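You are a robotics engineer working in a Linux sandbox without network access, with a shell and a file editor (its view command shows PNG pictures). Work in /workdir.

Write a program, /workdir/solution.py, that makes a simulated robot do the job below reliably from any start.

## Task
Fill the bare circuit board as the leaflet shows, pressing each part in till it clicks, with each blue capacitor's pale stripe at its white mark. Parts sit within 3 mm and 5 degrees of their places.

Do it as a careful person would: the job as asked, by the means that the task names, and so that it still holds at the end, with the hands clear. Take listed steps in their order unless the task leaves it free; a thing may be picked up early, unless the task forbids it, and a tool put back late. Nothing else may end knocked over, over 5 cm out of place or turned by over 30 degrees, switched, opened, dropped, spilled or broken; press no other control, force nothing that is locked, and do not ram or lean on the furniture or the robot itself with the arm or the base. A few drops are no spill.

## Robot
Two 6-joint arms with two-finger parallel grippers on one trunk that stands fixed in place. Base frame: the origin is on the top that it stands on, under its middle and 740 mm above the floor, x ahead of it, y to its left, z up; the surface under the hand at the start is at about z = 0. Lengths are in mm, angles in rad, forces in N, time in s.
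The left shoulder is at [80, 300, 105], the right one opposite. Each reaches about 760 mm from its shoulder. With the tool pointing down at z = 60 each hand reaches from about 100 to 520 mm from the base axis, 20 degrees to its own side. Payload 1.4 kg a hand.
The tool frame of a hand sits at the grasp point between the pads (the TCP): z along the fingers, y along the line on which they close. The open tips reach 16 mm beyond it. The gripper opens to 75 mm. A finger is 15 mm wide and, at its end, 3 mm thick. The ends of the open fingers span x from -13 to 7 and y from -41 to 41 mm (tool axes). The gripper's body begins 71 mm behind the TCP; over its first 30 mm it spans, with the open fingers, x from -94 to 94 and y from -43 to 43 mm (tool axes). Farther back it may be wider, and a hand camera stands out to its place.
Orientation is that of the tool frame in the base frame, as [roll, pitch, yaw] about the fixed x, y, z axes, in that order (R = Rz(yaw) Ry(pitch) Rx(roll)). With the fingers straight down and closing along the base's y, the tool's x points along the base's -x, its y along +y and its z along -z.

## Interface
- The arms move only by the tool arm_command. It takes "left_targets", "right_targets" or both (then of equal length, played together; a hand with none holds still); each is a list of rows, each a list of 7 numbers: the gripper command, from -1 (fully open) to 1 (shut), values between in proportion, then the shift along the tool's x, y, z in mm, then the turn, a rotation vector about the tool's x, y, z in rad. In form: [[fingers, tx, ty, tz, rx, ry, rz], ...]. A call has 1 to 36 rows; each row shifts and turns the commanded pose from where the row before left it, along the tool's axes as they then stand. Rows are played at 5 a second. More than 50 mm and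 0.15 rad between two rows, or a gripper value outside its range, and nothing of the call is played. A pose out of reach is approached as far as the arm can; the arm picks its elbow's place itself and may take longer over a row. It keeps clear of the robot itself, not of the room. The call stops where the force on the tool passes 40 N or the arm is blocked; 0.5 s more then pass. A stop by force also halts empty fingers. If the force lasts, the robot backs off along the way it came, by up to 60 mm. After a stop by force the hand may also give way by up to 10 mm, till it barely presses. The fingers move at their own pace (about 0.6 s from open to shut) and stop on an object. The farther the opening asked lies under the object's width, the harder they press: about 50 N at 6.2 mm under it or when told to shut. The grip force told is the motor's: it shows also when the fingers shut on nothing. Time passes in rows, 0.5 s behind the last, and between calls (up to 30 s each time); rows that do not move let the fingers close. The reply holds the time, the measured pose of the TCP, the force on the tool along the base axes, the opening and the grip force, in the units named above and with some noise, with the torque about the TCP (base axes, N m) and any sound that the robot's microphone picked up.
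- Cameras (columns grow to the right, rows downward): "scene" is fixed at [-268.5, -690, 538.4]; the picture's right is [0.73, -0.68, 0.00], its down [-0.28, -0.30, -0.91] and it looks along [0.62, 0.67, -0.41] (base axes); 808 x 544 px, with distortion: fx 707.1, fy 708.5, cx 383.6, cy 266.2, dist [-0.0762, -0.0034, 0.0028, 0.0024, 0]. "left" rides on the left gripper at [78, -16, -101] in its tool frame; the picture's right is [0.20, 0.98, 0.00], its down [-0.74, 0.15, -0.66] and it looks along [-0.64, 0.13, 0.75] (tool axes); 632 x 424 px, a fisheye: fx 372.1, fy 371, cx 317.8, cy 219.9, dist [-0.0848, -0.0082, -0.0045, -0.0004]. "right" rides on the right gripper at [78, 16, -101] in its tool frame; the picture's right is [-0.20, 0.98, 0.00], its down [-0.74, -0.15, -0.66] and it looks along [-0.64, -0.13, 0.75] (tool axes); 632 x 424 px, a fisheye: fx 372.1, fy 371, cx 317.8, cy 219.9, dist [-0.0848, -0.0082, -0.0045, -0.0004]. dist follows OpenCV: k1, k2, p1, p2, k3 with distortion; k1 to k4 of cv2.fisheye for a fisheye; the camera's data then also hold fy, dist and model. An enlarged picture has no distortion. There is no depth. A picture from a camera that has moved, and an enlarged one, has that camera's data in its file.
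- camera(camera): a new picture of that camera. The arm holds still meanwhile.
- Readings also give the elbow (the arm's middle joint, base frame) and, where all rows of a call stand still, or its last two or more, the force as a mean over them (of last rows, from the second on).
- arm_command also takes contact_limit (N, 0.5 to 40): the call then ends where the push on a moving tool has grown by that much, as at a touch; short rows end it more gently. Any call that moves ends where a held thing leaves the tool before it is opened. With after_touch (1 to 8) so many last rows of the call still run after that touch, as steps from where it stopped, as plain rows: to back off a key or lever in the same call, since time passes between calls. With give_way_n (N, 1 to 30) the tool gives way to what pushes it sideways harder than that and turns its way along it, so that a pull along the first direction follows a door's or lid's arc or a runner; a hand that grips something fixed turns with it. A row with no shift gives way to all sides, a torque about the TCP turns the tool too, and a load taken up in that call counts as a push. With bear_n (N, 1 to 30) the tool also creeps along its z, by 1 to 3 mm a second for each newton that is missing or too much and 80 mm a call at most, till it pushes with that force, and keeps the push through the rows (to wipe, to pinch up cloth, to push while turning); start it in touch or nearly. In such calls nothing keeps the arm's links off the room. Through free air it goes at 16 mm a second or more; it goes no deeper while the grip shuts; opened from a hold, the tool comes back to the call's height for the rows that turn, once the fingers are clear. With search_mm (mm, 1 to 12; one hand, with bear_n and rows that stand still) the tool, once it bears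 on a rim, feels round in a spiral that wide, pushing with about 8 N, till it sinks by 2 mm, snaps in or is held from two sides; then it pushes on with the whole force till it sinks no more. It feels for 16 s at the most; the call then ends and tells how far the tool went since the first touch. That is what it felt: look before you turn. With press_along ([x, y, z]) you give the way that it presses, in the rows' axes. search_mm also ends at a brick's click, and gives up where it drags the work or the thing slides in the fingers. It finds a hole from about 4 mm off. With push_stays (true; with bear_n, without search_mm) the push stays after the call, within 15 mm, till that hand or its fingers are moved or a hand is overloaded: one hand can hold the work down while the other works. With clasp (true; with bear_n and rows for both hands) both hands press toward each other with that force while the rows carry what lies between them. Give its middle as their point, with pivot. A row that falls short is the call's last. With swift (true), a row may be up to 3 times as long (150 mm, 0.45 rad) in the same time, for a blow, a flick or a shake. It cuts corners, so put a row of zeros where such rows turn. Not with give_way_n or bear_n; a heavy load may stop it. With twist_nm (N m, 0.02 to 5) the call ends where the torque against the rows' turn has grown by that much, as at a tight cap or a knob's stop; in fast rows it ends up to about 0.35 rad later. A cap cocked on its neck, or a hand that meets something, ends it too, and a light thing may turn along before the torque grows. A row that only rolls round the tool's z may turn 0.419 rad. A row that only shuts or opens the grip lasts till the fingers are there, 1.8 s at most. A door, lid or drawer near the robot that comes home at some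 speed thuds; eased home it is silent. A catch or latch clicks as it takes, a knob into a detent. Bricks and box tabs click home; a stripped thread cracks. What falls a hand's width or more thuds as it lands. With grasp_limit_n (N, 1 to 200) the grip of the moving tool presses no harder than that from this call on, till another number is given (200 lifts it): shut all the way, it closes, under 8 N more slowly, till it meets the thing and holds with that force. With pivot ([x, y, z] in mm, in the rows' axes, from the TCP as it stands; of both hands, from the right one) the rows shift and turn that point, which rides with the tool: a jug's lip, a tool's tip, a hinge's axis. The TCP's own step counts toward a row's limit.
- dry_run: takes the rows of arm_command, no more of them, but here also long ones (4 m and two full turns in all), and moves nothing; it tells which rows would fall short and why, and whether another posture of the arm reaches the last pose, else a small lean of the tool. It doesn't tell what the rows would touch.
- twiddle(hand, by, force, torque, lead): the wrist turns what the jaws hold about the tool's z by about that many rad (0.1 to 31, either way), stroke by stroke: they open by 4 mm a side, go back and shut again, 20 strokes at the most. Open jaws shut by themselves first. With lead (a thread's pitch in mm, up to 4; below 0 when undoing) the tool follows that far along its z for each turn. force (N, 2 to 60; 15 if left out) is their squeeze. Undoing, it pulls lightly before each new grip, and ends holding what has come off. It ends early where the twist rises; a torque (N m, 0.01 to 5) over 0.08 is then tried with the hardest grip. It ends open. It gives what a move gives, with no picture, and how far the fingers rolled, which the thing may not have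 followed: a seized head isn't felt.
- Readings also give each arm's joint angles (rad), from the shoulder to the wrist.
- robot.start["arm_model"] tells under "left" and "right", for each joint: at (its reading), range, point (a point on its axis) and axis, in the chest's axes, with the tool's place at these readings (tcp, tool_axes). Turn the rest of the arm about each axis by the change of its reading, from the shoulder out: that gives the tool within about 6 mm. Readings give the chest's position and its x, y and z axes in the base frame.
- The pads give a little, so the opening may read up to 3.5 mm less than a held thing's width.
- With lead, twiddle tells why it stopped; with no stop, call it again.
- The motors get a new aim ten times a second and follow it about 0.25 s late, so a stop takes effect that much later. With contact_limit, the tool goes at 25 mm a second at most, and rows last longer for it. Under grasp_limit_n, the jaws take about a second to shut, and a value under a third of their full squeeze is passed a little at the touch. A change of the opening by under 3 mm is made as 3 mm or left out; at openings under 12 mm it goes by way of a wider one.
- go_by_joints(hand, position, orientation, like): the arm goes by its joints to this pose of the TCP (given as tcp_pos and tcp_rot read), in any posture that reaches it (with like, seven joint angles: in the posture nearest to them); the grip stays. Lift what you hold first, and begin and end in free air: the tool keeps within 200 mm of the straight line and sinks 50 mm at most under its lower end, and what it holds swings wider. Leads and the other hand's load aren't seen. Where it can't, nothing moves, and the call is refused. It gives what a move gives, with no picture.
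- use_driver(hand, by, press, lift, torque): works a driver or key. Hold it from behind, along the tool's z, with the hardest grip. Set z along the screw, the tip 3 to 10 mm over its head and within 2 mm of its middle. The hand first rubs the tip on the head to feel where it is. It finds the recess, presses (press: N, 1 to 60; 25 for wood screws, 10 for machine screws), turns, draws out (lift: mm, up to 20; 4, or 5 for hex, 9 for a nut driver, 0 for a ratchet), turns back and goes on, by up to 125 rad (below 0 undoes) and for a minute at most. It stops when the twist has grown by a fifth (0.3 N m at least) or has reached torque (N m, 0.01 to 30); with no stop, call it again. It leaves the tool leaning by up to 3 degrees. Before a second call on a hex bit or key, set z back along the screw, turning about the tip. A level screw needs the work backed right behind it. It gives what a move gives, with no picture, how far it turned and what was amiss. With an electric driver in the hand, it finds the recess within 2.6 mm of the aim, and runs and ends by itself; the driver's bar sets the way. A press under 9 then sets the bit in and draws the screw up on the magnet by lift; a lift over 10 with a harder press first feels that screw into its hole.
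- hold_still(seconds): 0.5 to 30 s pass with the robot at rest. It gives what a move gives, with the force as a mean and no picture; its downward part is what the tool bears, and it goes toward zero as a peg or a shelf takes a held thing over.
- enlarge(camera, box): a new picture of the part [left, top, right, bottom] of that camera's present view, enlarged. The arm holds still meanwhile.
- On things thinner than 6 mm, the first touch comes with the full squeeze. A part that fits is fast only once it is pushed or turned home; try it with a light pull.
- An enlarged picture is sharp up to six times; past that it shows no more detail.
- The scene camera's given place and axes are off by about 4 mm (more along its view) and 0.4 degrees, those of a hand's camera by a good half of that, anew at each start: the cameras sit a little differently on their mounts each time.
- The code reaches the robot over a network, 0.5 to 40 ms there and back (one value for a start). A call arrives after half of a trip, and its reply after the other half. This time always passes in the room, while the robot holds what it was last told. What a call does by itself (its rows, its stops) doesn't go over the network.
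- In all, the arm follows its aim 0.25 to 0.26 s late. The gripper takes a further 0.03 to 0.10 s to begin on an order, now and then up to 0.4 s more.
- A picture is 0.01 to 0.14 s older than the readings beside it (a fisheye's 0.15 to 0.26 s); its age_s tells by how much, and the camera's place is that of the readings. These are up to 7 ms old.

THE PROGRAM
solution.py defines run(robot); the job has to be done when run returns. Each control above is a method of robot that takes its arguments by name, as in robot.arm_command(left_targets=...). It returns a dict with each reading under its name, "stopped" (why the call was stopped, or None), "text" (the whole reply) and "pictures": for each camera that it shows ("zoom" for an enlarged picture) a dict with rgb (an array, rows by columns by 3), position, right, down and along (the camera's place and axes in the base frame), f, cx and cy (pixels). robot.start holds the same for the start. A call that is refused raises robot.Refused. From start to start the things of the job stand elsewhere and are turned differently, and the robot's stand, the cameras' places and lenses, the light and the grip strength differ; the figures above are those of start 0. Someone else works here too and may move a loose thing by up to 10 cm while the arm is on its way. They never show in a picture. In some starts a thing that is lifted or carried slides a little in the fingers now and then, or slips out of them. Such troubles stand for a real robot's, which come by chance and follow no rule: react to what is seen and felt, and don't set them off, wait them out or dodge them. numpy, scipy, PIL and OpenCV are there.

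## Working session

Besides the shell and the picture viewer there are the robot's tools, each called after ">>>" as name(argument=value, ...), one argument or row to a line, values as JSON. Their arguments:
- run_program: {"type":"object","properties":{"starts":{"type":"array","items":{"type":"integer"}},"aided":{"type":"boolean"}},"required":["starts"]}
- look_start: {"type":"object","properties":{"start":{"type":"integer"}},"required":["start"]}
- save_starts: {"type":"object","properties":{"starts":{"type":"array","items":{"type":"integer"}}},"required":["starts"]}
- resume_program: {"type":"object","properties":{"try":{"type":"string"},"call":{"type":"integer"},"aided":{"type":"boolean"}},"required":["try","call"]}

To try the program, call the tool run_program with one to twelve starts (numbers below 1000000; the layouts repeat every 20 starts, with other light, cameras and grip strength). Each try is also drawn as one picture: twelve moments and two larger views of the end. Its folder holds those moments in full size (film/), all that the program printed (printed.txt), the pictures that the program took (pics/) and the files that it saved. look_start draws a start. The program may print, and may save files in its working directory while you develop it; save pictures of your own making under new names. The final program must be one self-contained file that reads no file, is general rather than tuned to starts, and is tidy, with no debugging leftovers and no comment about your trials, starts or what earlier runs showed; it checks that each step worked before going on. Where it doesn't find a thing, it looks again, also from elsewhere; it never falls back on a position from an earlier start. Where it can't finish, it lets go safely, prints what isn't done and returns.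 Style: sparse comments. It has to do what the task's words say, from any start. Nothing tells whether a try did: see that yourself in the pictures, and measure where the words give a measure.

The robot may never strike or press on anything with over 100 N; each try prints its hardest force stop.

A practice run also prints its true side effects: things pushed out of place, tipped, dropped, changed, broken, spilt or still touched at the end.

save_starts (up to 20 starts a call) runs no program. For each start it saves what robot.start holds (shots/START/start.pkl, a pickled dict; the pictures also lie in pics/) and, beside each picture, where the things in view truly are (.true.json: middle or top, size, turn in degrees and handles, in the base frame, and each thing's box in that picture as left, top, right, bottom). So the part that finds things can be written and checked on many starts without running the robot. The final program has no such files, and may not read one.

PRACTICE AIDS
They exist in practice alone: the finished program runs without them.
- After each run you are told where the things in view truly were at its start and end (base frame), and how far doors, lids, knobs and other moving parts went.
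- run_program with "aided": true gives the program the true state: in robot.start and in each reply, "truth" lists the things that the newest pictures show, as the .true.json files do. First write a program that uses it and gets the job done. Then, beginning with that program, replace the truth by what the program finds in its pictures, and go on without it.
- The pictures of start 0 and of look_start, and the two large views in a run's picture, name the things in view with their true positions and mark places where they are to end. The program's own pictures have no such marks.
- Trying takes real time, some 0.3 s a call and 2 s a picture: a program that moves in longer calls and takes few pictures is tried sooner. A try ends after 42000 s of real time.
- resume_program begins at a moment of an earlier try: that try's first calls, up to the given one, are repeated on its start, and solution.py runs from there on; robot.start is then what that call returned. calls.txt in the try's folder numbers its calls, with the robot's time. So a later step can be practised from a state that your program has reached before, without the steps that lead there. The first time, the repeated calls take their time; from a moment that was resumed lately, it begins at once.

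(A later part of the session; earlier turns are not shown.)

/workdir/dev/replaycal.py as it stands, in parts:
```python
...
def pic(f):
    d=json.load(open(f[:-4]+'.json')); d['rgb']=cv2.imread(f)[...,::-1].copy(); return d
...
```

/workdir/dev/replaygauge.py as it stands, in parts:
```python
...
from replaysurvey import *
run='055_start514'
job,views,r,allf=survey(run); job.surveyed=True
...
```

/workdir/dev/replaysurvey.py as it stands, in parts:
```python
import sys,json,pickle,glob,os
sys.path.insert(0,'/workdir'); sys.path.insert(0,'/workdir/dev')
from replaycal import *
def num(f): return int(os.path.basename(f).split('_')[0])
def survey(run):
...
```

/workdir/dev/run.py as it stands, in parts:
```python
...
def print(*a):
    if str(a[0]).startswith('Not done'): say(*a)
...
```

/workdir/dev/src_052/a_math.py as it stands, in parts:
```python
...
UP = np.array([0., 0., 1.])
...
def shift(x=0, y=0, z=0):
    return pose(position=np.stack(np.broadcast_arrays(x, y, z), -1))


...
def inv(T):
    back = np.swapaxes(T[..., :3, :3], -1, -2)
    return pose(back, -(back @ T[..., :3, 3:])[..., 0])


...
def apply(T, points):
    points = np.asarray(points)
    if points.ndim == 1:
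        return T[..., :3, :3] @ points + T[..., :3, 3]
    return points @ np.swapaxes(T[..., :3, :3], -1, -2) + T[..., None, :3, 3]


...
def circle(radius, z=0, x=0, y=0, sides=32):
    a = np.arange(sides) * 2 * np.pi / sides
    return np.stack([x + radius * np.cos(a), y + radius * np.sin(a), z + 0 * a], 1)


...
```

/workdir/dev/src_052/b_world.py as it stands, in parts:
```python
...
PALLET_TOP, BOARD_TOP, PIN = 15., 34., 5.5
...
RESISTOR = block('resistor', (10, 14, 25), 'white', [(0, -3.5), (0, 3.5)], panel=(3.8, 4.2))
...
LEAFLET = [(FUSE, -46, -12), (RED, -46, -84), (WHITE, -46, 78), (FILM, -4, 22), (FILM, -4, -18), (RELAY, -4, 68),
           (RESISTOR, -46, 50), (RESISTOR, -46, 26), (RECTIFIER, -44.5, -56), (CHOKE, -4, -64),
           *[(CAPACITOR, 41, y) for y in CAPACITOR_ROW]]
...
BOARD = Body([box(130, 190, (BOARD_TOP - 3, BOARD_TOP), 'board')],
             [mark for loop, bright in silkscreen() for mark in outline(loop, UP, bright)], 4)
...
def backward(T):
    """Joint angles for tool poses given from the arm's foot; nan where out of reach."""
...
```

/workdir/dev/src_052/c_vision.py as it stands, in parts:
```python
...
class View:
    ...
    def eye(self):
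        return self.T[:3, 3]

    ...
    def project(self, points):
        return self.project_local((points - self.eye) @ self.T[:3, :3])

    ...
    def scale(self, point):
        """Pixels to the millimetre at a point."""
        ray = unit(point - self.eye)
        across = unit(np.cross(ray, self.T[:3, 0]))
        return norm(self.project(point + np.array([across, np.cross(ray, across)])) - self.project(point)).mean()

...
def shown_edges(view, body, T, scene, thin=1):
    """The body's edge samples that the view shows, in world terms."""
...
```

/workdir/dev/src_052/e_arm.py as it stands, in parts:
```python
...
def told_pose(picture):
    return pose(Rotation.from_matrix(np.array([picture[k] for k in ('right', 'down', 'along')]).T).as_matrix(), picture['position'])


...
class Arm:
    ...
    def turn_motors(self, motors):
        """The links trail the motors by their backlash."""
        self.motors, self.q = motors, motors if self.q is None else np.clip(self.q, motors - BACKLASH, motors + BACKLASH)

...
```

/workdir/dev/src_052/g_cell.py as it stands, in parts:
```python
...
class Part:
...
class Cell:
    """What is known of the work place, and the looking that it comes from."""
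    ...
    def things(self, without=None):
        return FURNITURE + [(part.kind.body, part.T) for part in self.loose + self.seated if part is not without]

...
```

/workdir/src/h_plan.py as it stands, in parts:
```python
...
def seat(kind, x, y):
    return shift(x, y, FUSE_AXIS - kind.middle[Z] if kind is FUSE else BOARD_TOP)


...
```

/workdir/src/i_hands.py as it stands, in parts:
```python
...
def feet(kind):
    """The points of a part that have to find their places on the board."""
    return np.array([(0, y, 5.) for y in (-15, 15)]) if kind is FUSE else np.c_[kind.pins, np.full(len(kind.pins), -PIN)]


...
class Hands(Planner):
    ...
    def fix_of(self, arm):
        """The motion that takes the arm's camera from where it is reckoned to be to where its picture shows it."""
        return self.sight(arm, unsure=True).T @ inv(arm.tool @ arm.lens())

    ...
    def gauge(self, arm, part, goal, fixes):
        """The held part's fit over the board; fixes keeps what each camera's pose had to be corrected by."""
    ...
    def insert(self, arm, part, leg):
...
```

```bash
cd /workdir && sed -n 1,200p src/d_parts.py
```

```text
# ---------------------------------------------------------------- parts in pictures

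# Each paint's colours under white balance: runs from a dark to a light shade, with their spread and share.
SHADES = {
    'pallet': [((70, 67, 56), (220, 213, 185), 2.8, 1), ((15, 13, 6), (90, 82, 50), 5, .05)],
    'mat': [((18, 28, 24), (95, 142, 121), 4.5, 1)],
    'navy': [((12, 15, 21), (80, 95, 128), 4.5, 1), ((4, 4, 4), (30, 32, 34), 4, .1)],
    'board': [((15, 60, 32), (115, 175, 135), 10, 1), ((90, 140, 105), (255, 255, 255), 7, .1)],
    'brass': [((40, 32, 5), (220, 190, 90), 14, 1)],
    'white': [((115, 111, 104), (255, 250, 245), 4, 1)],
    'metal': [((50, 51, 52), (245, 245, 250), 4, 1), ((60, 59, 53), (160, 157, 144), 3, .4)],
    'red': [((55, 14, 12), (200, 52, 47), 10, 1), ((150, 40, 36), (230, 110, 105), 10, .3)],
    'yellow': [((100, 80, 12), (255, 215, 60), 12, 1)],
    'black': [((5, 5, 5), (60, 61, 62), 3.5, 1), ((60, 61, 62), (130, 132, 132), 3, .2)],
    'coil': [((25, 14, 5), (210, 125, 65), 11, 1), ((10, 28, 12), (75, 155, 85), 10, .4)],
    'blue': [((18, 16, 40), (68, 64, 140), 7, 1), ((50, 48, 100), (140, 138, 175), 8, .25)],
    'stripe': [((85, 83, 97), (225, 222, 242), 6, 1)],
    'grey': [((20, 20, 21), (170, 172, 178), 4, 1)]}
PART_PAINTS = PAINTS[PAINTS.index('white'):-1]
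CUBE = pose(Rotation.create_group('O').as_matrix())


def likelihood(colours, paint):
    total = 0
    for dark, light, spread, share in SHADES[paint]:
        run, offset = np.subtract(light, dark, dtype=np.float32), colours - np.float32(dark)
        miss = offset - np.clip(offset @ run / (run @ run), 0, 1)[..., None] * run
        total = total + np.float32(share / spread ** 2 / norm(run)) / (1 + np.einsum('...i,...i', miss, miss) / (6 * spread ** 2)) ** 4
    return total


def paint_odds(view, scene, step):
    """On a coarser grid: how much more each pixel looks like each part's paint than like what should be there."""
    pixels = pixel_grid(view, step)
    shape = len(np.unique(pixels[:, 0])), -1
    depth, behind, _ = cast(scene + view.robot, view.eye, view.rays(pixels))
    behind = np.where(view.holds(pixels, 0), behind, 0).reshape(shape)
    raw = sample(view.blurred(.45 * step), pixels.reshape(*shape, 2))
    colours = np.minimum(np.where(raw.min(-1, keepdims=True) > 235, raw * view.gain.mean(), raw * view.gain), 255).astype(np.float32)
    likes = {paint: likelihood(colours, paint) for paint in SHADES}
    usual = 3e-7 + .03 * sum(likes.values())
    for paint, like in likes.items():
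        usual = usual + like * cv2.dilate(np.uint8(behind == PAINTS.index(paint)), np.ones((3, 3), np.uint8))
    odds = {paint: (likes[paint] - usual) / (likes[paint] + usual) for paint in PART_PAINTS}
    known = ndimage.minimum_filter(~np.isin(behind, [0, PAINTS.index('robot')]), 3)
    return odds, depth.reshape(shape), known


class Clues:
    """A view boiled down for scoring many poses of a part quickly."""

    def __init__(self, view, scene, point):
        self.view, scale = view, view.scale(point)
        self.step = max(scale / 2.2, 1.)
        odds, depth, known = paint_odds(view, scene, self.step)
        self.depth = ndimage.minimum_filter(depth, 2)
        tone = np.log(sample(view.blurred(.55 * self.step), pixel_grid(view, self.step).reshape(*depth.shape, 2)) + 40)
        du, dv = np.gradient(tone, axis=(0, 1))
        tensor = np.stack([(dv * dv).sum(-1), -2 * (du * dv).sum(-1), (du * du).sum(-1)], -1)
        tensor /= tensor[..., :1] + tensor[..., 2:] + .05 ** 2
        odds['print'] = 5 * (blur(tensor[..., 0] + tensor[..., 2], 1.5) - .45)
        colours = np.stack([np.where(known, odds[p], np.minimum(odds[p], .2)) if p in odds else 0 * depth for p in PAINTS], -1)
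        self.levels = [(blur(colours, sigma).reshape(-1, len(PAINTS)), blur(tensor, sigma).reshape(-1, 3) * gain)
                       for sigma, gain in ((2.4, 2.), (.9, 1.2))]

    def cells(self, local):
        pixels = (self.view.project_local(local) + .5) / self.step
        u, v = (np.clip(pixels[..., k], 0, self.depth.shape[k] - 1).astype(np.int32) for k in (0, 1))
        cells = u * self.depth.shape[1] + v
        inside = (np.abs(pixels[..., 0] - u) < 1) & (np.abs(pixels[..., 1] - v) < 1)
        return cells, inside & (norm(local) < self.depth.ravel()[cells] + 3), pixels

    def colour(self, kind, poses, level=1, thin=1):
        """The area of the part's picture that has the right paint less that which has not, and the whole area."""
        points, normals, area, paints = kind.body.skin
        seen = (inv(self.view.T) @ poses).astype(np.float32)
        local = apply(seen, np.float32(points[::thin]))
        facing = -np.einsum('nmi,nmi->nm', unit(local), np.float32(normals[::thin]) @ np.swapaxes(seen[:, :3, :3], 1, 2))
        cells, shown, _ = self.cells(local)
        weight = np.maximum(facing, 0) * shown * (area * thin) * (paints[::thin] != 'other')
        return (weight * self.levels[level][0][cells, [PAINTS.index(p) for p in paints[::thin]]]).sum(1), weight.sum(1)

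    def score(self, kind, poses, level):
        thin = 1 + len(kind.body.edges) // 350
        edges = np.float32(kind.body.edges[::thin])
        seen = (inv(self.view.T) @ poses).astype(np.float32)
        eye = inv(seen)[:, :3, 3]
        a, b = (eye @ edges[:, k:k + 3].T - (edges[:, k:k + 3] * edges[:, :3]).sum(1) for k in (6, 9))
        which, edge = np.nonzero((a * b < 0) | (edges[:, 13] > 0) & (a > 0) & (b > 0))
        local = np.einsum('nij,nj->ni', seen[which, :3, :3], edges[edge, :3]) + seen[which, :3, 3]
        cells, shown, pixels = self.cells(local)
        along = np.einsum('nij,nj->ni', seen[which, :3, :3], edges[edge, 3:6])
        run = (self.view.project_local(local + along) + .5) / self.step - pixels
        (u, v), tensor = unit(run).T, self.levels[level][1][cells]
        response = np.minimum(tensor[:, 0] * u * u + tensor[:, 1] * u * v + tensor[:, 2] * v * v, 1) - .35
        lines = np.bincount(which, response * shown * edges[edge, 12] * norm(run) / 2.2 * thin, len(poses))
        return self.colour(kind, poses, level, 2)[0] + 2.5 * lines

    def slide(self, kind, T, reach):
        """The pose, shifted across the view to where it suits this picture best."""
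        ray = unit(apply(T, kind.middle) - self.view.eye)
        right = unit(np.cross(self.view.T[:3, Y], ray))
        steps = grid(*[np.linspace(-reach, reach, 9)] * 2)
        poses = pose(position=steps @ [right, np.cross(ray, right)]) @ T
        return poses[np.argmax(self.score(kind, poses, 1) - 20 * (norm(steps) / reach) ** 2)]


def evolve(kind, clues, poses, stages):
    """Let each pose try random small changes and keep the better; fewer poses go on from stage to stage."""
    centred, back = poses @ pose(position=kind.middle), pose(position=-kind.middle)
    for keep, level, rounds, tries, reach, swing in stages:
        def score(candidates):
            return sum(clue.score(kind, candidates @ back, level) for clue in clues)

        scores = score(centred)
        order = np.argsort(-scores)[:keep]
        centred, scores, rows = centred[order], scores[order], np.arange(len(order))
        for _ in range(rounds):
            sizes = RANDOM.choice([.15, .5, 1.], (len(rows), tries, 2))
            changed = centred[:, None] @ exp6(RANDOM.normal(0, 1, (len(rows), tries, 6)) * np.repeat(sizes * (reach, swing), 3, -1))
            new = score(changed.reshape(-1, 4, 4)).reshape(-1, tries)
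            best = new.argmax(1)
            better = new[rows, best] > scores
            centred[better], scores[better] = changed[rows, best][better], new[rows, best][better]
    return centred[np.argsort(-scores)] @ back


def polish(kind, T, views, scene, each, prior):
    """Lay the part's edges on those of the views, each view with its own small error.

    Returns the pose, the pose as each view has it, and the lengths of edge that agree and that should show.
    """
    centre, count = apply(T, kind.middle), len(views)
    belief, sureness = prior or (T, np.diag(np.repeat([10, .5], 3) ** -2.))
    trusts = []
    for view in views:
        lever = np.eye(6)
        lever[:3, 3:] = np.cross(centre - view.eye, np.eye(3))
        trusts.append(np.linalg.inv(lever @ np.linalg.inv(view.sureness) @ lever.T + np.diag(np.repeat([.05, .001], 3) ** 2)))
    for turn_, reach in enumerate((2, 1.5, 1.2, 1, .7, .5)):
        if turn_ % 2 == 0:
            edges = [moved_edges(shown_edges(view, kind.body, own, scene), inv(own)) for view, own in zip(views, each)]
        H, pull = np.zeros((count + 1, 6, count + 1, 6)), np.zeros((count + 1, 6))
        H[-1, :, -1], pull[-1] = sureness, sureness @ twist_at(centre, belief @ inv(T))
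        agreed = 0
        for k, view in enumerate(views):
            own, drawn, support = edge_pull(view, moved_edges(edges[k], each[k]), centre, reach)
            tie = trusts[k] @ twist_at(centre, T @ inv(each[k]))
            H[k, :, k], H[k, :, -1], H[-1, :, k], pull[k] = own + trusts[k], -trusts[k], -trusts[k], drawn + tie
            H[-1, :, -1] += trusts[k]
            pull[-1] -= tie
            agreed += support * edges[k][3].sum()
        steps = np.linalg.solve(H.reshape(pull.size, -1), pull.ravel()).reshape(-1, 6)
        *each, T = about(centre, steps) @ np.array(each + [T])
    return T, each, agreed, sum(e[3].sum() for e in edges)


def unlikely(kind, T, scene):
    """By how much a part lying at this pose would reach into other things, or float above them."""
    points = apply(T, kind.points)
    solid = [item for item in scene if item[0] is not CLIPS] + [(UNDER_BOARD, np.eye(4))]
    depth = -min(clearance(solid, points[:len(points) - len(kind.pins)], 0, 1), clearance(GROUND, points, 0, 1))
    return max(depth - 1.5, clearance(scene, points, 0, 8) - 1.5, 0)


def resting(kind, T, scene):
    """The pose moved up out of the ground, or down onto what is under it, by a little."""
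    poses = shift(z=np.arange(0, 3.1, .25)) @ T
    sunk = clearance(GROUND, apply(poses, kind.points), 0, 1) < -.2
    return poses[sunk.argmin()] if sunk[0] else shift(z=-np.clip(clearance(scene, apply(T, kind.points), 0, 3) - .2, 0, 3)) @ T


class Fit:
    """A part's pose in some views, with its merit against other fits and its quality from 0 to 1."""

    def __init__(self, kind, T, clues, scene, lying=True, reach=3., prior=None):
        self.kind = kind
        self.T, self.each, agreed, length = polish(kind, T, [clue.view for clue in clues], scene,
                                                   [clue.slide(kind, T, reach) if reach else T for clue in clues], prior)
        right, area = np.sum([clue.colour(kind, own[None]) for clue, own in zip(clues, self.each)], 0)[:, 0]
        self.amiss = unlikely(kind, self.T, scene) if lying else 0
        self.merit = agreed - .35 * length + (.25 if lying else .2) * right - 15 * self.amiss
        self.edges, self.colour = agreed / (length + 10), right / (area + 20)
        self.lead = np.inf
        self.quality = self.edges + .5 * self.colour - .05 * self.amiss


def look_alikes(kind):
    """Turns of the part that leave its bulk about as it was."""
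    if kind is FUSE:
        return []
    if kind is CAPACITOR:
        turns = [turn(Z, a) @ over for a in np.arange(12) * np.pi / 6 for over in (np.eye(4), FLIP)][1:]
    else:
        turns = [T for T in CUBE if np.abs(np.abs(T[:3, :3]) @ kind.size - kind.size).max() < 5.5 and np.trace(T) < 3.9]
    return [pose(position=kind.middle) @ T @ pose(position=-kind.middle) for T in turns]
```

```bash
cd /workdir && cat > dev/rg2.py <<'E'
import sys; sys.path.insert(0,'/workdir/dev')
from replaysurvey import *
import replaysurvey, solution
run='055_start514'
job,views,r,allf=survey(run); job.surveyed=True
left,right=job.arms
queue=[f for f in allf if 644<=num(f)<=922]
def nxt(camera,box=None):
    r.f=queue.pop(0); p=pic(r.f); return {'pictures':{camera:p,'zoom':p}}
r.camera=r.enlarge=nxt
for pl in LEAFLET[:7]:
    p=Part(pl[0],seat(*pl)); p.place=pl; job.seated.append(p)
def setq(arm,f): arm.turn_motors(backward(inv(arm.foot) @ told_pose(pic(f)) @ inv(arm.mount)))
right.width=9; left.width=18
setq(right,queue[0]); setq(left,queue[1])
fixes={right:job.fix_of(right)}; fixes[left]=job.fix_of(left)
goal=seat(*LEAFLET[7]); part=Part(RESISTOR,goal); setq(right,queue[0])
part.grip=inv(fixes[right]@right.tool)@shift(z=PIN+2)@goal; right.load=part
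G=Cell.anchor.__globals__; ep=G['edge_pull']; an=G['anchor']; SUP=[]; LAST=[0]
def edge_pull(*a):
    o=ep(*a); LAST[0]=o[2]; return o
def anchor(*a,**k):
    o=an(*a,**k); SUP.append('%s%.2f'%('+' if o else '-',LAST[0])); return o
G['edge_pull']=edge_pull; G['anchor']=anchor
while queue:
    setq(right,queue[0]); n=num(queue[0]); SUP.clear()
    fit=job.gauge(right,part,goal,fixes)
    if not fit: print(n,None); continue
    part.grip=inv(right.tool)@inv(fixes[right])@fit.each[0]
    f=feet(RESISTOR).mean(0)
    print(n,*[apply(T,f)-apply(goal,f) for T in [fit.T]+fit.each],*SUP,flush=True)
E
head -30 dev/replaysurvey.py; python dev/rg2.py 2>&1 | cut -c1-160 | tail -30
```

```text
import sys,json,pickle,glob,os
sys.path.insert(0,'/workdir'); sys.path.insert(0,'/workdir/dev')
from replaycal import *
def num(f): return int(os.path.basename(f).split('_')[0])
def survey(run):
    st=run.split('start')[1]
    r=R(pickle.load(open(f'shots/{st}/start.pkl','rb')))
    job=Job(r); allf=sorted(glob.glob(f'runs/{run}/pics/*.png'),key=num)
    first=min(num(f) for f in allf if 'zoom' in f); views=[]
    for arm in job.arms:
        arm.width=arm.opening=0; arm.turn_motors(arm.home)
    for arm in job.arms:
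        fs=[f for f in allf if arm.name in os.path.basename(f) and 0<num(f)<first]; own=[]
        while len(arm.sightings)<8:
            r.f=fs.pop(0); v=arm.look(); own.append(v)
            info=locate_board(v,40 if len(arm.sightings)>1 else 200)
            if info is not None: arm.learn(v,info)
        guesses, arm.sightings = [arm.tool_at(view.q) @ arm.lens() for view in own], []
        for view, guess in zip(own, guesses):
            view.T = guess; info = locate_board(view, 10)
            if info is not None: arm.learn(view, info)
        if not arm.other.sightings: arm.other.base = arm.stand @ inv(arm.foot) @ arm.other.foot
        for f in fs:
            r.f=f; own.append(job.sight(arm))
        arm.gain[:]=white_balance(own,FURNITURE); arm.turn_motors(arm.home); views+=own
    return job,views,r,allf
if __name__=='__main__':
    job,views,r,allf=survey(sys.argv[1])
    print([a.gain.round(2).tolist() for a in job.arms])
    for s,p,sign in strangers(views,job.things(),SEARCH_AREA):
648 [-2.3  1.1  8.4] [-2.3  1.1  8.4] [-2.3  1.1  8.4] +0.63 +0.55
651 [-1.6  1.1  5.7] [-1.6  1.1  5.7] [-1.6  1.1  5.7] +0.62 +0.54
663 [-1.6  1.1  5.7] [-1.6  1.1  5.7] [-1.6  1.1  5.7] +0.60 +0.54
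676 [-1.7  1.   5.7] [-1.7  1.   5.7] [-1.7  1.   5.7] +0.60 +0.54
683 [-1.7  1.1  5.7] [-1.7  1.1  5.8] [-1.7  1.1  5.7] +0.61 +0.54
690 [-1.7  1.   5.7] [-1.7  1.   5.8] [-1.7  1.   5.7] +0.55 -0.28 +0.53
707 [-1.7  0.9  5.7] [-1.7  1.   5.7] [-1.7  0.9  5.7] +0.59 -0.27 +0.53
723 [-1.8  1.   5.7] [-1.8  1.   5.7] [-1.8  1.   5.7] +0.60 +0.54
741 [-1.8  0.9  5.7] [-1.8  0.9  5.7] [-1.8  0.9  5.7] +0.60 +0.54
748 [-2.7  0.9  5.9] [-2.7  0.9  5.9] [-2.7  0.9  5.9] +0.56 +0.53
756 [-2.6  0.8  5.9] [-2.6  0.8  5.9] [-2.6  0.8  5.9] +0.50 +0.49
777 [-2.5  0.8  5.2] [-2.5  0.8  5.2] [-2.5  0.8  5.2] +0.59 -0.23 +0.53
783 [-2.8  0.9  5.3] [-2.8  1.   5.3] [-2.8  0.9  5.3] +0.58 +0.54
787 [-3.   1.   5.2] [-3.   1.1  5.2] [-3.   1.   5.2] +0.56 +0.54
809 [-2.7  0.9  4.8] [-2.7  0.9  4.8] [-2.7  0.9  4.8] +0.65 -0.43 +0.51
816 [-2.8  1.1  5. ] [-2.8  1.1  5. ] [-2.8  1.1  5. ] +0.61 +0.53
822 [-2.8  1.   5. ] [-2.8  1.   5. ] [-2.8  1.   5. ] +0.62 +0.53
846 [-2.7  0.8  4.7] [-2.7  0.8  4.7] [-2.7  0.8  4.7] +0.65 +0.48
852 [-2.8  0.9  4.8] [-2.8  0.9  4.9] [-2.8  0.9  4.8] +0.64 +0.51
859 [-2.8  1.   5.1] [-2.8  1.   5.1] [-2.8  1.   5.1] +0.60 +0.52
882 [-2.7  0.8  4.7] [-2.7  0.8  4.7] [-2.7  0.8  4.7] +0.64 +0.49
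889 [-2.8  0.9  4.9] [-2.8  0.9  4.9] [-2.8  0.9  4.9] +0.63 +0.51
897 [-2.7  0.9  4.8] [-2.7  0.9  4.8] [-2.7  0.9  4.8] +0.63 +0.52
921 [-2.6  0.8  4.8] [-2.6  0.8  4.8] [-2.6  0.8  4.8] +0.64 +0.50
```

```bash
cd /workdir && cat >> dev/rg2.py <<'E'
    if n==651: break
E
sed -i 's/^while queue:/REC=[]; tr=Hands.track\ndef track(self,part,T,views,spread,held=False):\n    f=tr(self,part,T,views,spread,held); REC.append((n,T,views,spread,f)); return f\nHands.track=track\nwhile queue:/' dev/rg2.py
cat >> dev/rg2.py <<'E'
tiles=[]
n,T,views,spread,f=REC[-1]
print(goal.round(2), RESISTOR.size, RESISTOR.pins, [v.eye for v in views])
for v,own in zip(views,f.each):
    c=v.project(goal[:3,3]+4*UP); h=int(13*v.scale(goal[:3,3])); k=780/(2*h)
    im=cv2.warpAffine(np.uint8(np.minimum(v.rgb*1.7,255)),np.array([[k,0,390-k*c[0]],[0,k,390-k*c[1]]]),(780,780),flags=cv2.INTER_CUBIC)
    P=lambda X:[tuple(np.int32((p-c)*k+390.5)) for p in v.project(np.atleast_2d(X))]
    for body,TT,col in ((RESISTOR.body,own,(255,0,0)),(RESISTOR.body,shift(1.6)@own,(0,0,255)),(BOARD,np.eye(4),(255,0,255))):
        for p in P(shown_edges(v,body,TT,job.things()+[(RESISTOR.body,own)]*(body is BOARD))[0]): cv2.circle(im,p,2,col,-1)
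    for p in P(apply(shift(z=PIN)@goal,feet(RESISTOR))): cv2.drawMarker(im,p,(255,255,0),0,12)
    for p in P(apply(own,feet(RESISTOR))): cv2.drawMarker(im,p,(255,0,0),0,12)
    tiles.append(im)
cv2.imwrite('dev/s1.png',np.hstack(tiles)[...,::-1])
E
python dev/rg2.py 2>&1 | cut -c1-160 | tail -30
```

```text
648 [-2.3  1.1  8.4] [-2.3  1.1  8.4] [-2.3  1.1  8.4] +0.63 +0.55
651 [-1.6  1.1  5.7] [-1.6  1.1  5.7] [-1.6  1.1  5.7] +0.62 +0.54
[[  1.   0.   0. -46.]
 [  0.   1.   0.  26.]
 [  0.   0.   1.  34.]
 [  0.   0.   0.   1.]] [10. 14. 25.] [[ 0.  -3.5]
 [ 0.   3.5]] [array([-72.9, -54.5, 170.2]), array([-245.2,   37.3,  114.3])]
```

View /workdir/dev/s1.png

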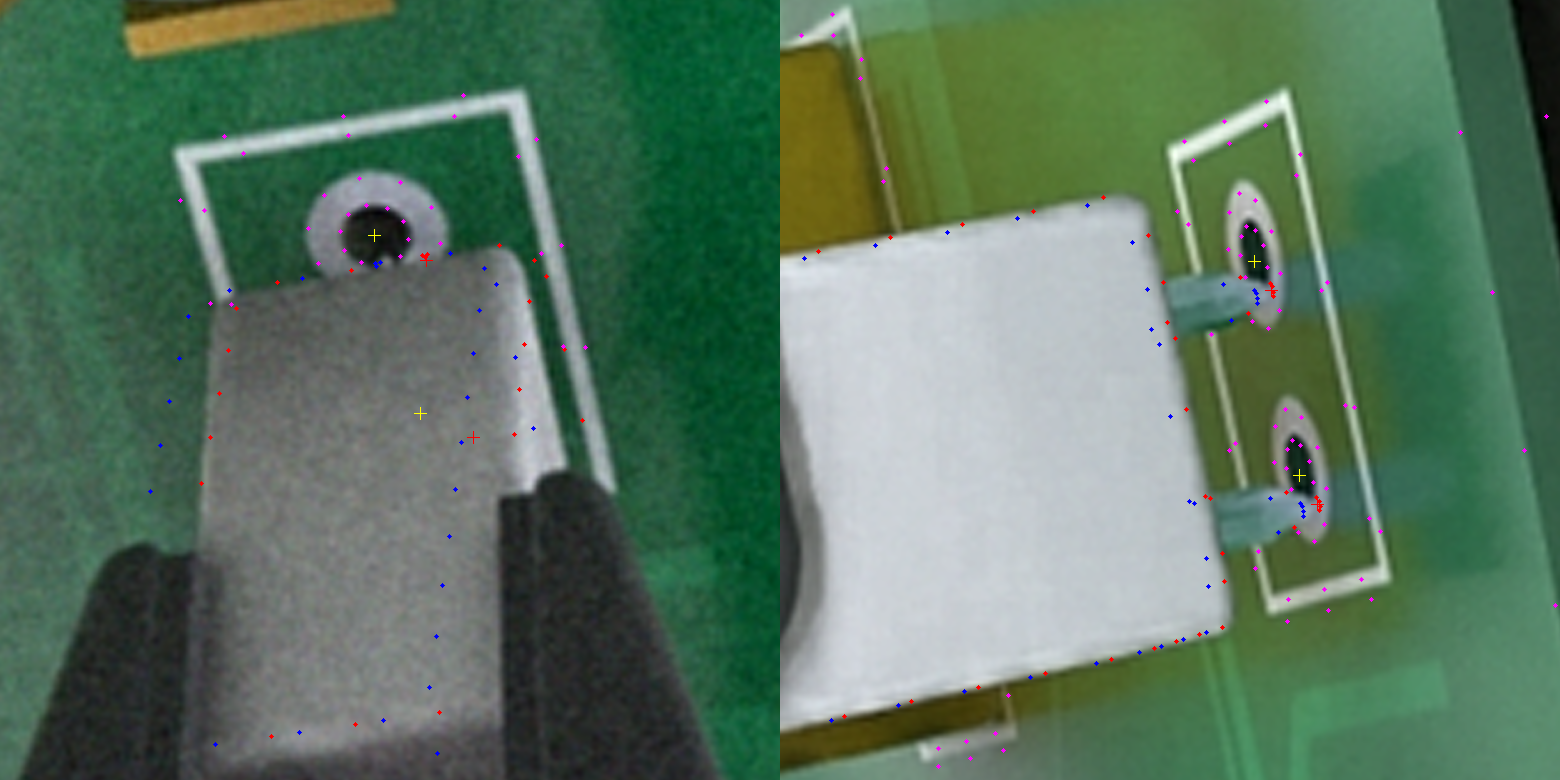

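```bash
cd /workdir && sed -n 200,245p src/d_parts.py; for r in runs/047_* runs/048_* runs/05[0-5]_*; do [ -f $r/printed.txt ] && echo "$(basename $r) n=$(grep -vc '^$' $r/printed.txt) calls=$(wc -l < $r/calls.txt) ins=$(grep -c 'did not go\|not seen over\|come out\|no way down\|press on' $r/printed.txt) shift=$(grep -c shifted $r/printed.txt)"; done | column -c 200; sort runs/055_start514/printed.txt | uniq -c | sort -rn | head -20; head -12 runs/055_start514/printed.txt
```

```text
def symmetries(kind):
    """Turns of the part after which it fits its place as well as before."""
    if kind is FUSE:
        return (turn(Z, [[0], [np.pi]]) @ about(kind.middle, np.arange(24)[:, None] * [0, 0, 0, 0, np.pi / 12, 0])).reshape(-1, 4, 4)
    return turn(Z, [0.] if kind in (RELAY, RECTIFIER, CAPACITOR) else [0, np.pi])


def same_pose(kind, A, B, within=3., swing=.3):
    if norm(apply(A, kind.middle) - apply(B, kind.middle)) > within:
        return False
    if kind is FUSE:
        return abs(A[:3, Y] @ B[:3, Y]) > np.cos(swing)
    return angle_between(A @ symmetries(kind), B).min() < swing


def follow_up(kind, T, clues, scene, spread):
    """The best fit near where a part should be, or turned over or round if that suits the pictures far better."""
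    centre, eye = apply(T, kind.middle), clues[0].view.eye
    fits = [Fit(kind, T, clues, scene, False, reach, (T, spread)) for reach in (0, 3)]
    for _ in range(4):
        starts = []
        for start in evolve(kind, clues, np.repeat(T[None], 20, 0), [(20, 0, 7, 8, 4, .12), (8, 1, 6, 10, 1, .06)]):
            if len(clues) == 1:
                ray = apply(start, kind.middle) - eye
                start = pose(position=unit(ray) * norm(centre - eye) - ray) @ start
            if len(starts) < 3 and not any(same_pose(kind, start, other, .5, .06) for other in starts):
                starts.append(start)
        fits += [Fit(kind, start, clues, scene, False, reach, (T, spread / 9)) for start, reach in zip(starts[:1] + starts, (2, 0, 0, 0))]
        best = max(fits, key=lambda fit: fit.merit - 4 * norm(twist_at(centre, fit.T @ inv(T)) @ np.linalg.cholesky(spread)))
        if best.edges > .66:
            break
    turned = [best.T @ other for other in look_alikes(kind) if not same_pose(kind, other, np.eye(4))]
    scores = sum(clue.score(kind, own @ inv(best.T) @ np.array(turned), 1) for clue, own in zip(clues, best.each)) if turned else []
    rivals = [Fit(kind, turned[i], clues, scene, False, 2, (turned[i], spread / 9)) for i in np.argsort(scores)[::-1][:2]]
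    head_start = 45 if kind is CAPACITOR else 25
    return max([best, *[fit for fit in rivals if fit.edges > best.edges - .1]], key=lambda fit: fit.merit + head_start * (fit is best))


def recognise(kind, clues, scene, point):
    """The best fit of a kind near a point; its lead is over the best different pose."""
    turns = (turn(Z, np.arange(5) * np.pi / 10)[:, None] @ CUBE).reshape(-1, 4, 4)
    size = kind.size.max()
    within = kind.middle + RANDOM.uniform(-.15, .15, (4, len(turns), 3)) * np.arange(4)[:, None, None] * kind.size
    start = evolve(kind, clues, (pose(position=point) @ turns @ pose(position=-within)).reshape(-1, 4, 4), [(16, 0, 5, 8, size / 5, .1)])[0]
    seeds = pose(position=apply(start, kind.middle)) @ turns @ pose(position=-kind.middle)
     30 the resistor did not go into its place
     16 the right hand did not get hold of the rectifier
     16 the left hand did not get hold of the rectifier
     14 the capacitor did not go into its place
      9 the capacitor has shifted in the fingers
      8 the resistor has shifted in the fingers
      6 the resistor is not where it was
      4 there is no way to handle the resistor
      1 the right arm stopped: stopped in row 8 (right hand): the held thing left the tool; the commanded pose is now the measured one
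      1 the right arm stopped: stopped in row 35 (right hand): the held thing left the tool; the commanded pose is now the measured one
      1 the left arm stopped: stopped in row 5 (left hand): the held thing left the tool; the commanded pose is now the measured one
      1 Not done: the resistor at (-46, 26) mm from the middle of the board.
the resistor has shifted in the fingers
the resistor did not go into its place
the resistor did not go into its place
the resistor did not go into its place
the resistor did not go into its place
the resistor did not go into its place
the resistor is not where it was
the resistor did not go into its place
the resistor did not go into its place
the resistor is not where it was
the resistor did not go into its place
the resistor did not go into its placebash: column: command not found
```

```bash
cd /workdir && sed -n 95,227p src/b_world.py
```

```text
        for px, py in kind.pins:
            loops += [(circle(r, BOARD_TOP, x + px, y + py, 10), bright) for r, bright in ((2.3, .55), (1.2, -.55))]
    return loops + [(rectangle(9, 12, BOARD_TOP, 24, y), 4.5) for y in CAPACITOR_ROW]


def fixture():
    solids = []
    for i, j in grid((1, -1), (1, -1)):
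        solids += [box((65.5 * i, 73.5 * i), (73 * j, 103.5 * j), (PALLET_TOP, 37), 'navy'),
                   box((43 * i, 65.5 * i), (95.5 * j, 103.5 * j), (PALLET_TOP, 37), 'navy')]
    for i in (1, -1):
        solids += [box((66 * i, 72 * i), 12, (PALLET_TOP, 39), 'navy'), box(12, (96.5 * i, 102.5 * i), (PALLET_TOP, 39), 'navy')]
    return solids


BOARD = Body([box(130, 190, (BOARD_TOP - 3, BOARD_TOP), 'board')],
             [mark for loop, bright in silkscreen() for mark in outline(loop, UP, bright)], 4)
UNDER_BOARD = Body([box(130, 190, (0, BOARD_TOP), 'other', 0)])
FIXTURE = Body(fixture(), step=4)
CLIPS = Body([box((-52.5, -39.5), (y - 4.5, y + 4.5), (BOARD_TOP, 45), 'brass', 0) for y in (-27.5, 3.5)])
PALLET = Body([box((-190, 370), 600, (0, PALLET_TOP), 'pallet')], step=4)
BLOCKS = Body([box((x - a / 2, x + a / 2), (y - b / 2, y + b / 2), (PALLET_TOP + .7, 23), 'navy') for x, y, a, b in NESTS]
              + [box((-117.5, -102.5), (y - 4, y + 4), (PALLET_TOP, 28), 'navy', 0) for y in (-257, -287)], step=4)
TENT = Body([Solid([(x, y, z) for x, z in ((164.5, 15), (261, 280), (360, 15)) for y in (-210, 210)], 'other', 0)])
MAT = Body([box(2400, 2400, (-20, 0), 'mat', 0)])
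FURNITURE = [(body, np.eye(4)) for body in (PALLET, MAT, BOARD, FIXTURE, CLIPS, BLOCKS, TENT)]
GROUND = FURNITURE[:2]
LANDMARKS = [(body, np.eye(4)) for body in (BOARD, FIXTURE, PALLET, BLOCKS)]


# ---------------------------------------------------------------- the robot's build

SIDE = {'left': 1, 'right': -1}
LOW = np.array([-2.58, -1.535, .035, -1.535, -1.535, -2.059])
HIGH = np.array([2.58, 2.059, 3.054, 1.535, 1.535, 2.059])
WRIST_TO_TCP = np.array([44, 0, 166.3])
FLIP = turn(Y, np.pi)
TIP = 16.
FINGER_SECTIONS = [(TIP, -7.5, 3), (-14, -32, 6.5), (-36, -50, 13.5), (-56, -99, 22), (-71, -99, 22)]


def link_frames(q):
    """Shoulder, upper arm, forearm, wrist and tool frames, from the arm's foot."""
    q = np.moveaxis(q, -1, 0)
    shoulder = turn(Z, q[0]) @ shift(20)
    upper = shoulder @ turn(Y, q[1])
    fore = upper @ shift(z=264) @ turn(Y, q[2] - np.pi / 2)
    wrist = fore @ shift(245, 0, 60) @ turn(Y, q[3] - np.pi / 2)
    tool = wrist @ shift(z=-74) @ turn(X, q[4]) @ turn(Z, q[5]) @ FLIP @ shift(*WRIST_TO_TCP)
    return shoulder, upper, fore, wrist, tool


def forward(q):
    return link_frames(q)[-1]


def backward(T):
    """Joint angles for tool poses given from the arm's foot; nan where out of reach."""
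    x, y, z = np.moveaxis(apply(T, -WRIST_TO_TCP), -1, 0)
    swing = np.arctan2(y, x)
    M = turn(Z, -swing) @ T @ FLIP
    pitch = np.arctan2(M[..., 0, 2], M[..., 2, 2])
    r, z = np.hypot(x, y) - 20 + 74 * np.sin(pitch), z + 74 * np.cos(pitch)
    span = np.hypot(r, z)
    cosine = (264 ** 2 + span ** 2 - 245 ** 2 - 60 ** 2) / (2 * 264 * span)
    lift = np.arctan2(r, z) - np.arccos(np.where(np.abs(cosine) < 1, cosine, np.nan))
    fore = np.arctan2(264 * np.cos(lift) - z, r - 264 * np.sin(lift)) + np.arctan2(60, 245)
    return np.stack([swing, lift, fore - lift + np.pi / 2, pitch - fore + np.pi / 2,
                     np.arcsin(np.clip(-M[..., 1, 2], -1, 1)), np.arctan2(M[..., 1, 0], M[..., 1, 1])], -1)


def jacobian(q, point=np.zeros(3)):
    """Motion of a point of the tool, and the tool's turn, for each joint."""
    T = forward(q)
    return twist_at(apply(T, point), forward(q + 1e-5 * np.eye(6)) @ inv(T)).T / 1e-5


@np.errstate(invalid='ignore')
def joint_rates(q, twist):
    """The joints' changes for a small motion of the tool about the arm's foot; the arm's plane is the complex plane."""
    swing, lift, elbow, wrist, lean, _ = np.moveaxis(q, -1, 0)
    pitch = np.exp(-1j * (lift + elbow + wrist - np.pi))
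    upper, fore, hand = 264j * np.exp(-1j * lift), (245j - 60) * np.exp(-1j * (lift + elbow)), -74j * pitch
    centre = 20 + upper + fore + hand
    move, spin = ((twist[..., k] + 1j * twist[..., k + 1]) * np.exp(-1j * swing) for k in (0, 3))
    yaw = (spin.real * centre.imag - move.imag) / centre.real
    tilt = (spin.real + 1j * yaw) / pitch
    roll = tilt.imag / np.cos(lean)
    nod = spin.imag + np.sin(lean) * roll
    rest = 1j * move.real - twist[..., Z] + spin.imag * centre - nod * hand
    first, second = (rest / fore).imag / (upper / fore).imag, (rest / upper).imag / (fore / upper).imag
    return np.stack([twist[..., 5] - yaw, first, second - first, nod - second, tilt.real, roll], -1)


def slack(q):
    return np.nan_to_num(np.minimum(q - LOW, HIGH - q).min(-1), nan=-9)


def finger_section(z):
    zs, backs, thicknesses = np.array(FINGER_SECTIONS)[::-1].T
    return np.interp(z, zs, backs), np.interp(z, zs, thicknesses)


def finger_points():
    points = []
    for z, step in ((16, 2.5), (14, 20), (12, 6), (10, 20), (7.5, 6), (5, 30), (2, 7), (-2, 30), (-7, 8), (-14, 9), (-24, 12), (-36, 16),
                    (-46, 20), (-56, 25)):
        back, thickness = finger_section(z)
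        points += [(x, y, z) for x in np.linspace(back, 6.5, int((6.5 - back) / step) + 2) for y in (0, thickness)]
    return np.array(points)


FINGER = Body([Solid([(x, y, z) for z, back, thickness in pair for x in (back, 6.5) for y in (0, thickness)], 'robot')
               for pair in zip(FINGER_SECTIONS, FINGER_SECTIONS[1:])])
FINGERS = {1: FINGER, -1: Body([Solid(s.corners * [1, -1, 1], 'robot') for s in FINGER.solids])}
FINGER_POINTS = finger_points()
RAILS = Body([box((-99, 8), 98, (-92, -70), 'robot')])
LINKS = [Body([box(84, 84, (-105, -40), 'robot'), box((-42, 60), 84, (-40, 45), 'robot')]), Body([box(80, 84, (0, 305), 'robot')]),
         Body([box((-42, 285), 76, (0, 100), 'robot')]), Body([box((-42, 78), 76, (-108, 40), 'robot')])]
LINK_BALLS = [np.zeros((0, 3)), grid([0], [0], [80, 140, 200, 264]), grid([0, 60, 120, 180, 245], [0], [55]),
              grid([0, 40], [0], [-74, -30])]


def palm(camera):
    """The gripper's body with its camera, as solids and as balls."""
    lens = camera[:3, 3] - 10 * camera[:3, 2]
    strut = np.linspace((-16, lens[Y] / 2, -122), lens + (0, 0, -8), 7)
    body = Body([*RAILS.solids, lathe([(31, -170), (31, -90)], 'robot', shift(-44), 10),
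                 Solid(np.concatenate([grid(*[(-7, 7)] * 3) + end for end in strut[[0, -1]]]), 'robot'),
                 Solid(apply(camera, grid((-17, 17), (-17, 17), (-30, -1))), 'robot')])
    balls = [(*p, 13) for p in grid(np.linspace(-89, -2, 6), np.linspace(-39, 39, 5), [-81])]
    balls += [(-44, 0, z, 34) for z in (-105, -135)] + [(*p, 10) for p in strut] + [(*lens, 25)]
    return body, np.array(balls)
```

```bash
cd /workdir && for r in runs/047_* runs/048_* runs/05[0-5]_*; do [ -f $r/printed.txt ] && echo "$(basename $r) n=$(grep -vc '^$' $r/printed.txt) c=$(wc -l < $r/calls.txt) ins=$(grep -c 'did not go\|not seen over\|come out\|no way down\|press on' $r/printed.txt) sh=$(grep -c shifted $r/printed.txt)"; done | paste - - -; sed -n 1,94p src/b_world.py
```

```text
047_start303 n=0 c=1158 ins=0 sh=0	047_start306 n=1 c=1044 ins=0 sh=0	047_start308 n=2 c=1183 ins=0 sh=1
047_start311 n=3 c=1048 ins=0 sh=3	047_start314 n=8 c=1194 ins=0 sh=5	047_start319 n=3 c=1044 ins=0 sh=0
048_start300 n=1 c=1029 ins=0 sh=0	048_start304 n=4 c=1046 ins=0 sh=3	048_start307 n=0 c=972 ins=0 sh=0
048_start312 n=1 c=1065 ins=0 sh=0	048_start315 n=6 c=1345 ins=0 sh=1	048_start318 n=0 c=1056 ins=0 sh=0
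050_start301 n=5 c=1170 ins=0 sh=1	050_start302 n=5 c=1365 ins=0 sh=1	050_start305 n=5 c=1138 ins=0 sh=0
050_start309 n=2 c=1155 ins=0 sh=2	051_start310 n=1 c=1291 ins=0 sh=1	051_start313 n=53 c=9289 ins=0 sh=1
051_start316 n=1 c=983 ins=0 sh=0	051_start317 n=0 c=1055 ins=0 sh=0	054_start313 n=5 c=1164 ins=0 sh=0
054_start401 n=1 c=972 ins=0 sh=0	054_start405 n=1 c=982 ins=0 sh=0	054_start418 n=1 c=1141 ins=0 sh=0
054_start422 n=5 c=1122 ins=0 sh=3	054_start433 n=4 c=1069 ins=0 sh=0	055_start500 n=1 c=981 ins=0 sh=0
055_start503 n=1 c=1077 ins=0 sh=0	055_start506 n=0 c=1080 ins=0 sh=0	055_start509 n=1 c=972 ins=0 sh=0
055_start511 n=1 c=1176 ins=0 sh=0	055_start514 n=107 c=10550 ins=44 sh=17	


# ---------------------------------------------------------------- the kit

PAINTS = ['other', 'mat', 'pallet', 'navy', 'board', 'robot', 'brass',
          'white', 'metal', 'red', 'yellow', 'black', 'coil', 'blue', 'stripe', 'grey', 'print']
PALLET_TOP, BOARD_TOP, PIN = 15., 34., 5.5
STRIPE = np.radians(22.2)


class Kind:
    """A sort of part. Its frame has z up from the board, x across its thickness and y along its width."""

    def __init__(self, name, size, solids, pins=(), marks=(), repaint=None):
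        self.name, self.size, self.pins = name, np.array(size, float), np.array(pins, float).reshape(-1, 2)
        legs = [lathe([(.9, 0), (.9, 2 - PIN), (.25, -PIN)], 'metal', shift(x, y), 8, 1.6) for x, y in pins]
        self.body = Body(solids + legs, marks, repaint=repaint)
        self.bulk = Body(solids)
        self.middle = np.array([0, 0, size[Z] / 2])
        self.points = np.concatenate([self.bulk.skin[0][::4], self.bulk.edges[::2, :3], np.c_[self.pins, -PIN + 0 * self.pins[:, 0]]])


def block(name, size, paint, pins, marks=(), panel=(0, 0), panel_paint='print', bevel=.15):
    def repaint(points, paints):
        paints[(points[:, Z] > size[Z] - .5) & (np.abs(points[:, :2]) < panel).all(1)] = panel_paint

    return Kind(name, size, [box(size[X] - 2 * bevel, size[Y] - 2 * bevel, (bevel, size[Z] - bevel), paint)], pins, marks, repaint)


def header(name, width, paint, pitch):
    return block(name, (10, width, 13), paint, [(0, -pitch / 2), (0, pitch / 2)], outline(rectangle(7.6, width - 2.4, 13)),
                 (3.9, width / 2 - 1.1), 'other', 0)


def paint_capacitor(points, paints):
    x, y, z = points.T
    around = np.degrees(np.arctan2(y, x))
    paints[(np.abs(around) > 180 - np.degrees(STRIPE)) & (z > .3)] = 'stripe'
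    paints[(np.abs(around + 72) < 45) & (np.abs(z - 30) < 6)] = 'print'
    paints[(np.hypot(x, y) < 11.5) & (z > 49)] = 'grey'


def stripe_edges():
    marks = []
    for side in (1, -1):
        out = np.array([-np.cos(STRIPE), side * np.sin(STRIPE), 0])
        for ends, normal in (([(16.02, 48.5), (16.02, .5)], out), ([(11.6, 50), (14.8, 50)], UP)):
            marks.append((*[r * out + z * UP for r, z in ends[::side]], normal, 6))
    return marks


def ring_piece(start, end, depth, half_width, outlined):
    """A stretch of the choke's ring, between two angles from its top."""
    section = circle(1, sides=12)[:, (0, 2, 1)] * (half_width, 0, depth) + 11.15 * UP
    corners = apply(shift(z=19.4) @ turn(X, np.radians(np.linspace(start, end, 6))), section)
    return Solid(corners.reshape(-1, 3), 'coil', outlined)


FUSE = Kind('fuse', (10.3, 38, 10),
            [lathe([(r, a), (r, b)], paint, shift(z=5) @ turn(X, np.pi / 2), 20)
             for r, a, b, paint in ((5.15, -18.9, -10, 'metal'), (5, -10, 10, 'white'), (5.15, 10, 18.9, 'metal'))])
RED = header('red header', 12, 'red', 5)
WHITE = header('white header', 20, 'white', 12)
FILM = block('film capacitor', (11, 26, 20), 'yellow', [(0, -10), (0, 10)], panel=(2, 10.5))
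RELAY = block('relay', (27, 32, 20), 'black', [(8, 11), (-8, 11), (0, -11)],
              outline(rectangle(24, 1.8, 20, y=14.15), bright=.9), (8, 13), bevel=.3)
RESISTOR = block('resistor', (10, 14, 25), 'white', [(0, -3.5), (0, 3.5)], panel=(3.8, 4.2))
RECTIFIER = Kind('rectifier', (15, 30, 32),
                 [box((-7.2, -2.3), 29.8, (0, 21), 'black'), box((-2.3, 1.3), 30, (0, 32), 'metal')]
                 + [box((1.3, 7.5), (y - .75, y + .75), (0, 32), 'metal', .4) for y in np.linspace(-14.25, 14.25, 6)],
                 [(4.5, 0), (-4.5, 11), (-4.5, -11)])
CHOKE = Kind('choke', (22, 34, 35),
             [box(21.7, 33.7, (.1, 3.9), 'black'), ring_piece(32, 140, 5.8, 7, .25), ring_piece(-140, -32, 5.8, 7, .25),
              ring_piece(-32, 32, 4.4, 4.4, .4), ring_piece(140, 220, 4.4, 4.4, 0)], [(0, -13), (0, 13)])
CAPACITOR = Kind('capacitor', (32, 32, 50), [lathe([(16, .1), (16, 48.7), (15.6, 49.6), (14.7, 50)], 'blue')], [(-5, 0), (5, 0)],
                 stripe_edges() + outline(circle(11.4, 50)), paint_capacitor)

CAPACITOR_ROW = (63, 21, -21, -63)
LEAFLET = [(FUSE, -46, -12), (RED, -46, -84), (WHITE, -46, 78), (FILM, -4, 22), (FILM, -4, -18), (RELAY, -4, 68),
           (RESISTOR, -46, 50), (RESISTOR, -46, 26), (RECTIFIER, -44.5, -56), (CHOKE, -4, -64),
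           *[(CAPACITOR, 41, y) for y in CAPACITOR_ROW]]
KINDS = list(dict.fromkeys(kind for kind, _, _ in LEAFLET))
NESTS = ([(85, y, 31.5, 21.5) for y in (160, 230, -160, -230)] + [(-10, y, 13.5, 33.5) for y in (235, -235)]
         + [(-10, 160, 25.5, 33.5), (-10, -160, 13.5, 39.5), (-110, 255, 13.5, 20.5), (-110, 205, 13.5, 20.5),
            (-110, 150, 13.5, 25.5), (-110, -150, 13.5, 18.5), (-110, -215, 21.5, 33.5)])


def silkscreen():
    """Loops of the board's print from the outermost inwards, each with its light band's half width (below 0: outside it)."""
    loops = []
    for kind, x, y in LEAFLET[1:]:
        for grow, bright in ((1, .35), (.3, -.35)):
            loops.append((circle(16 + grow, BOARD_TOP, x, y) if kind is CAPACITOR else
                          rectangle(*kind.size[:2] + 2 * grow, BOARD_TOP, x, y), bright))
```

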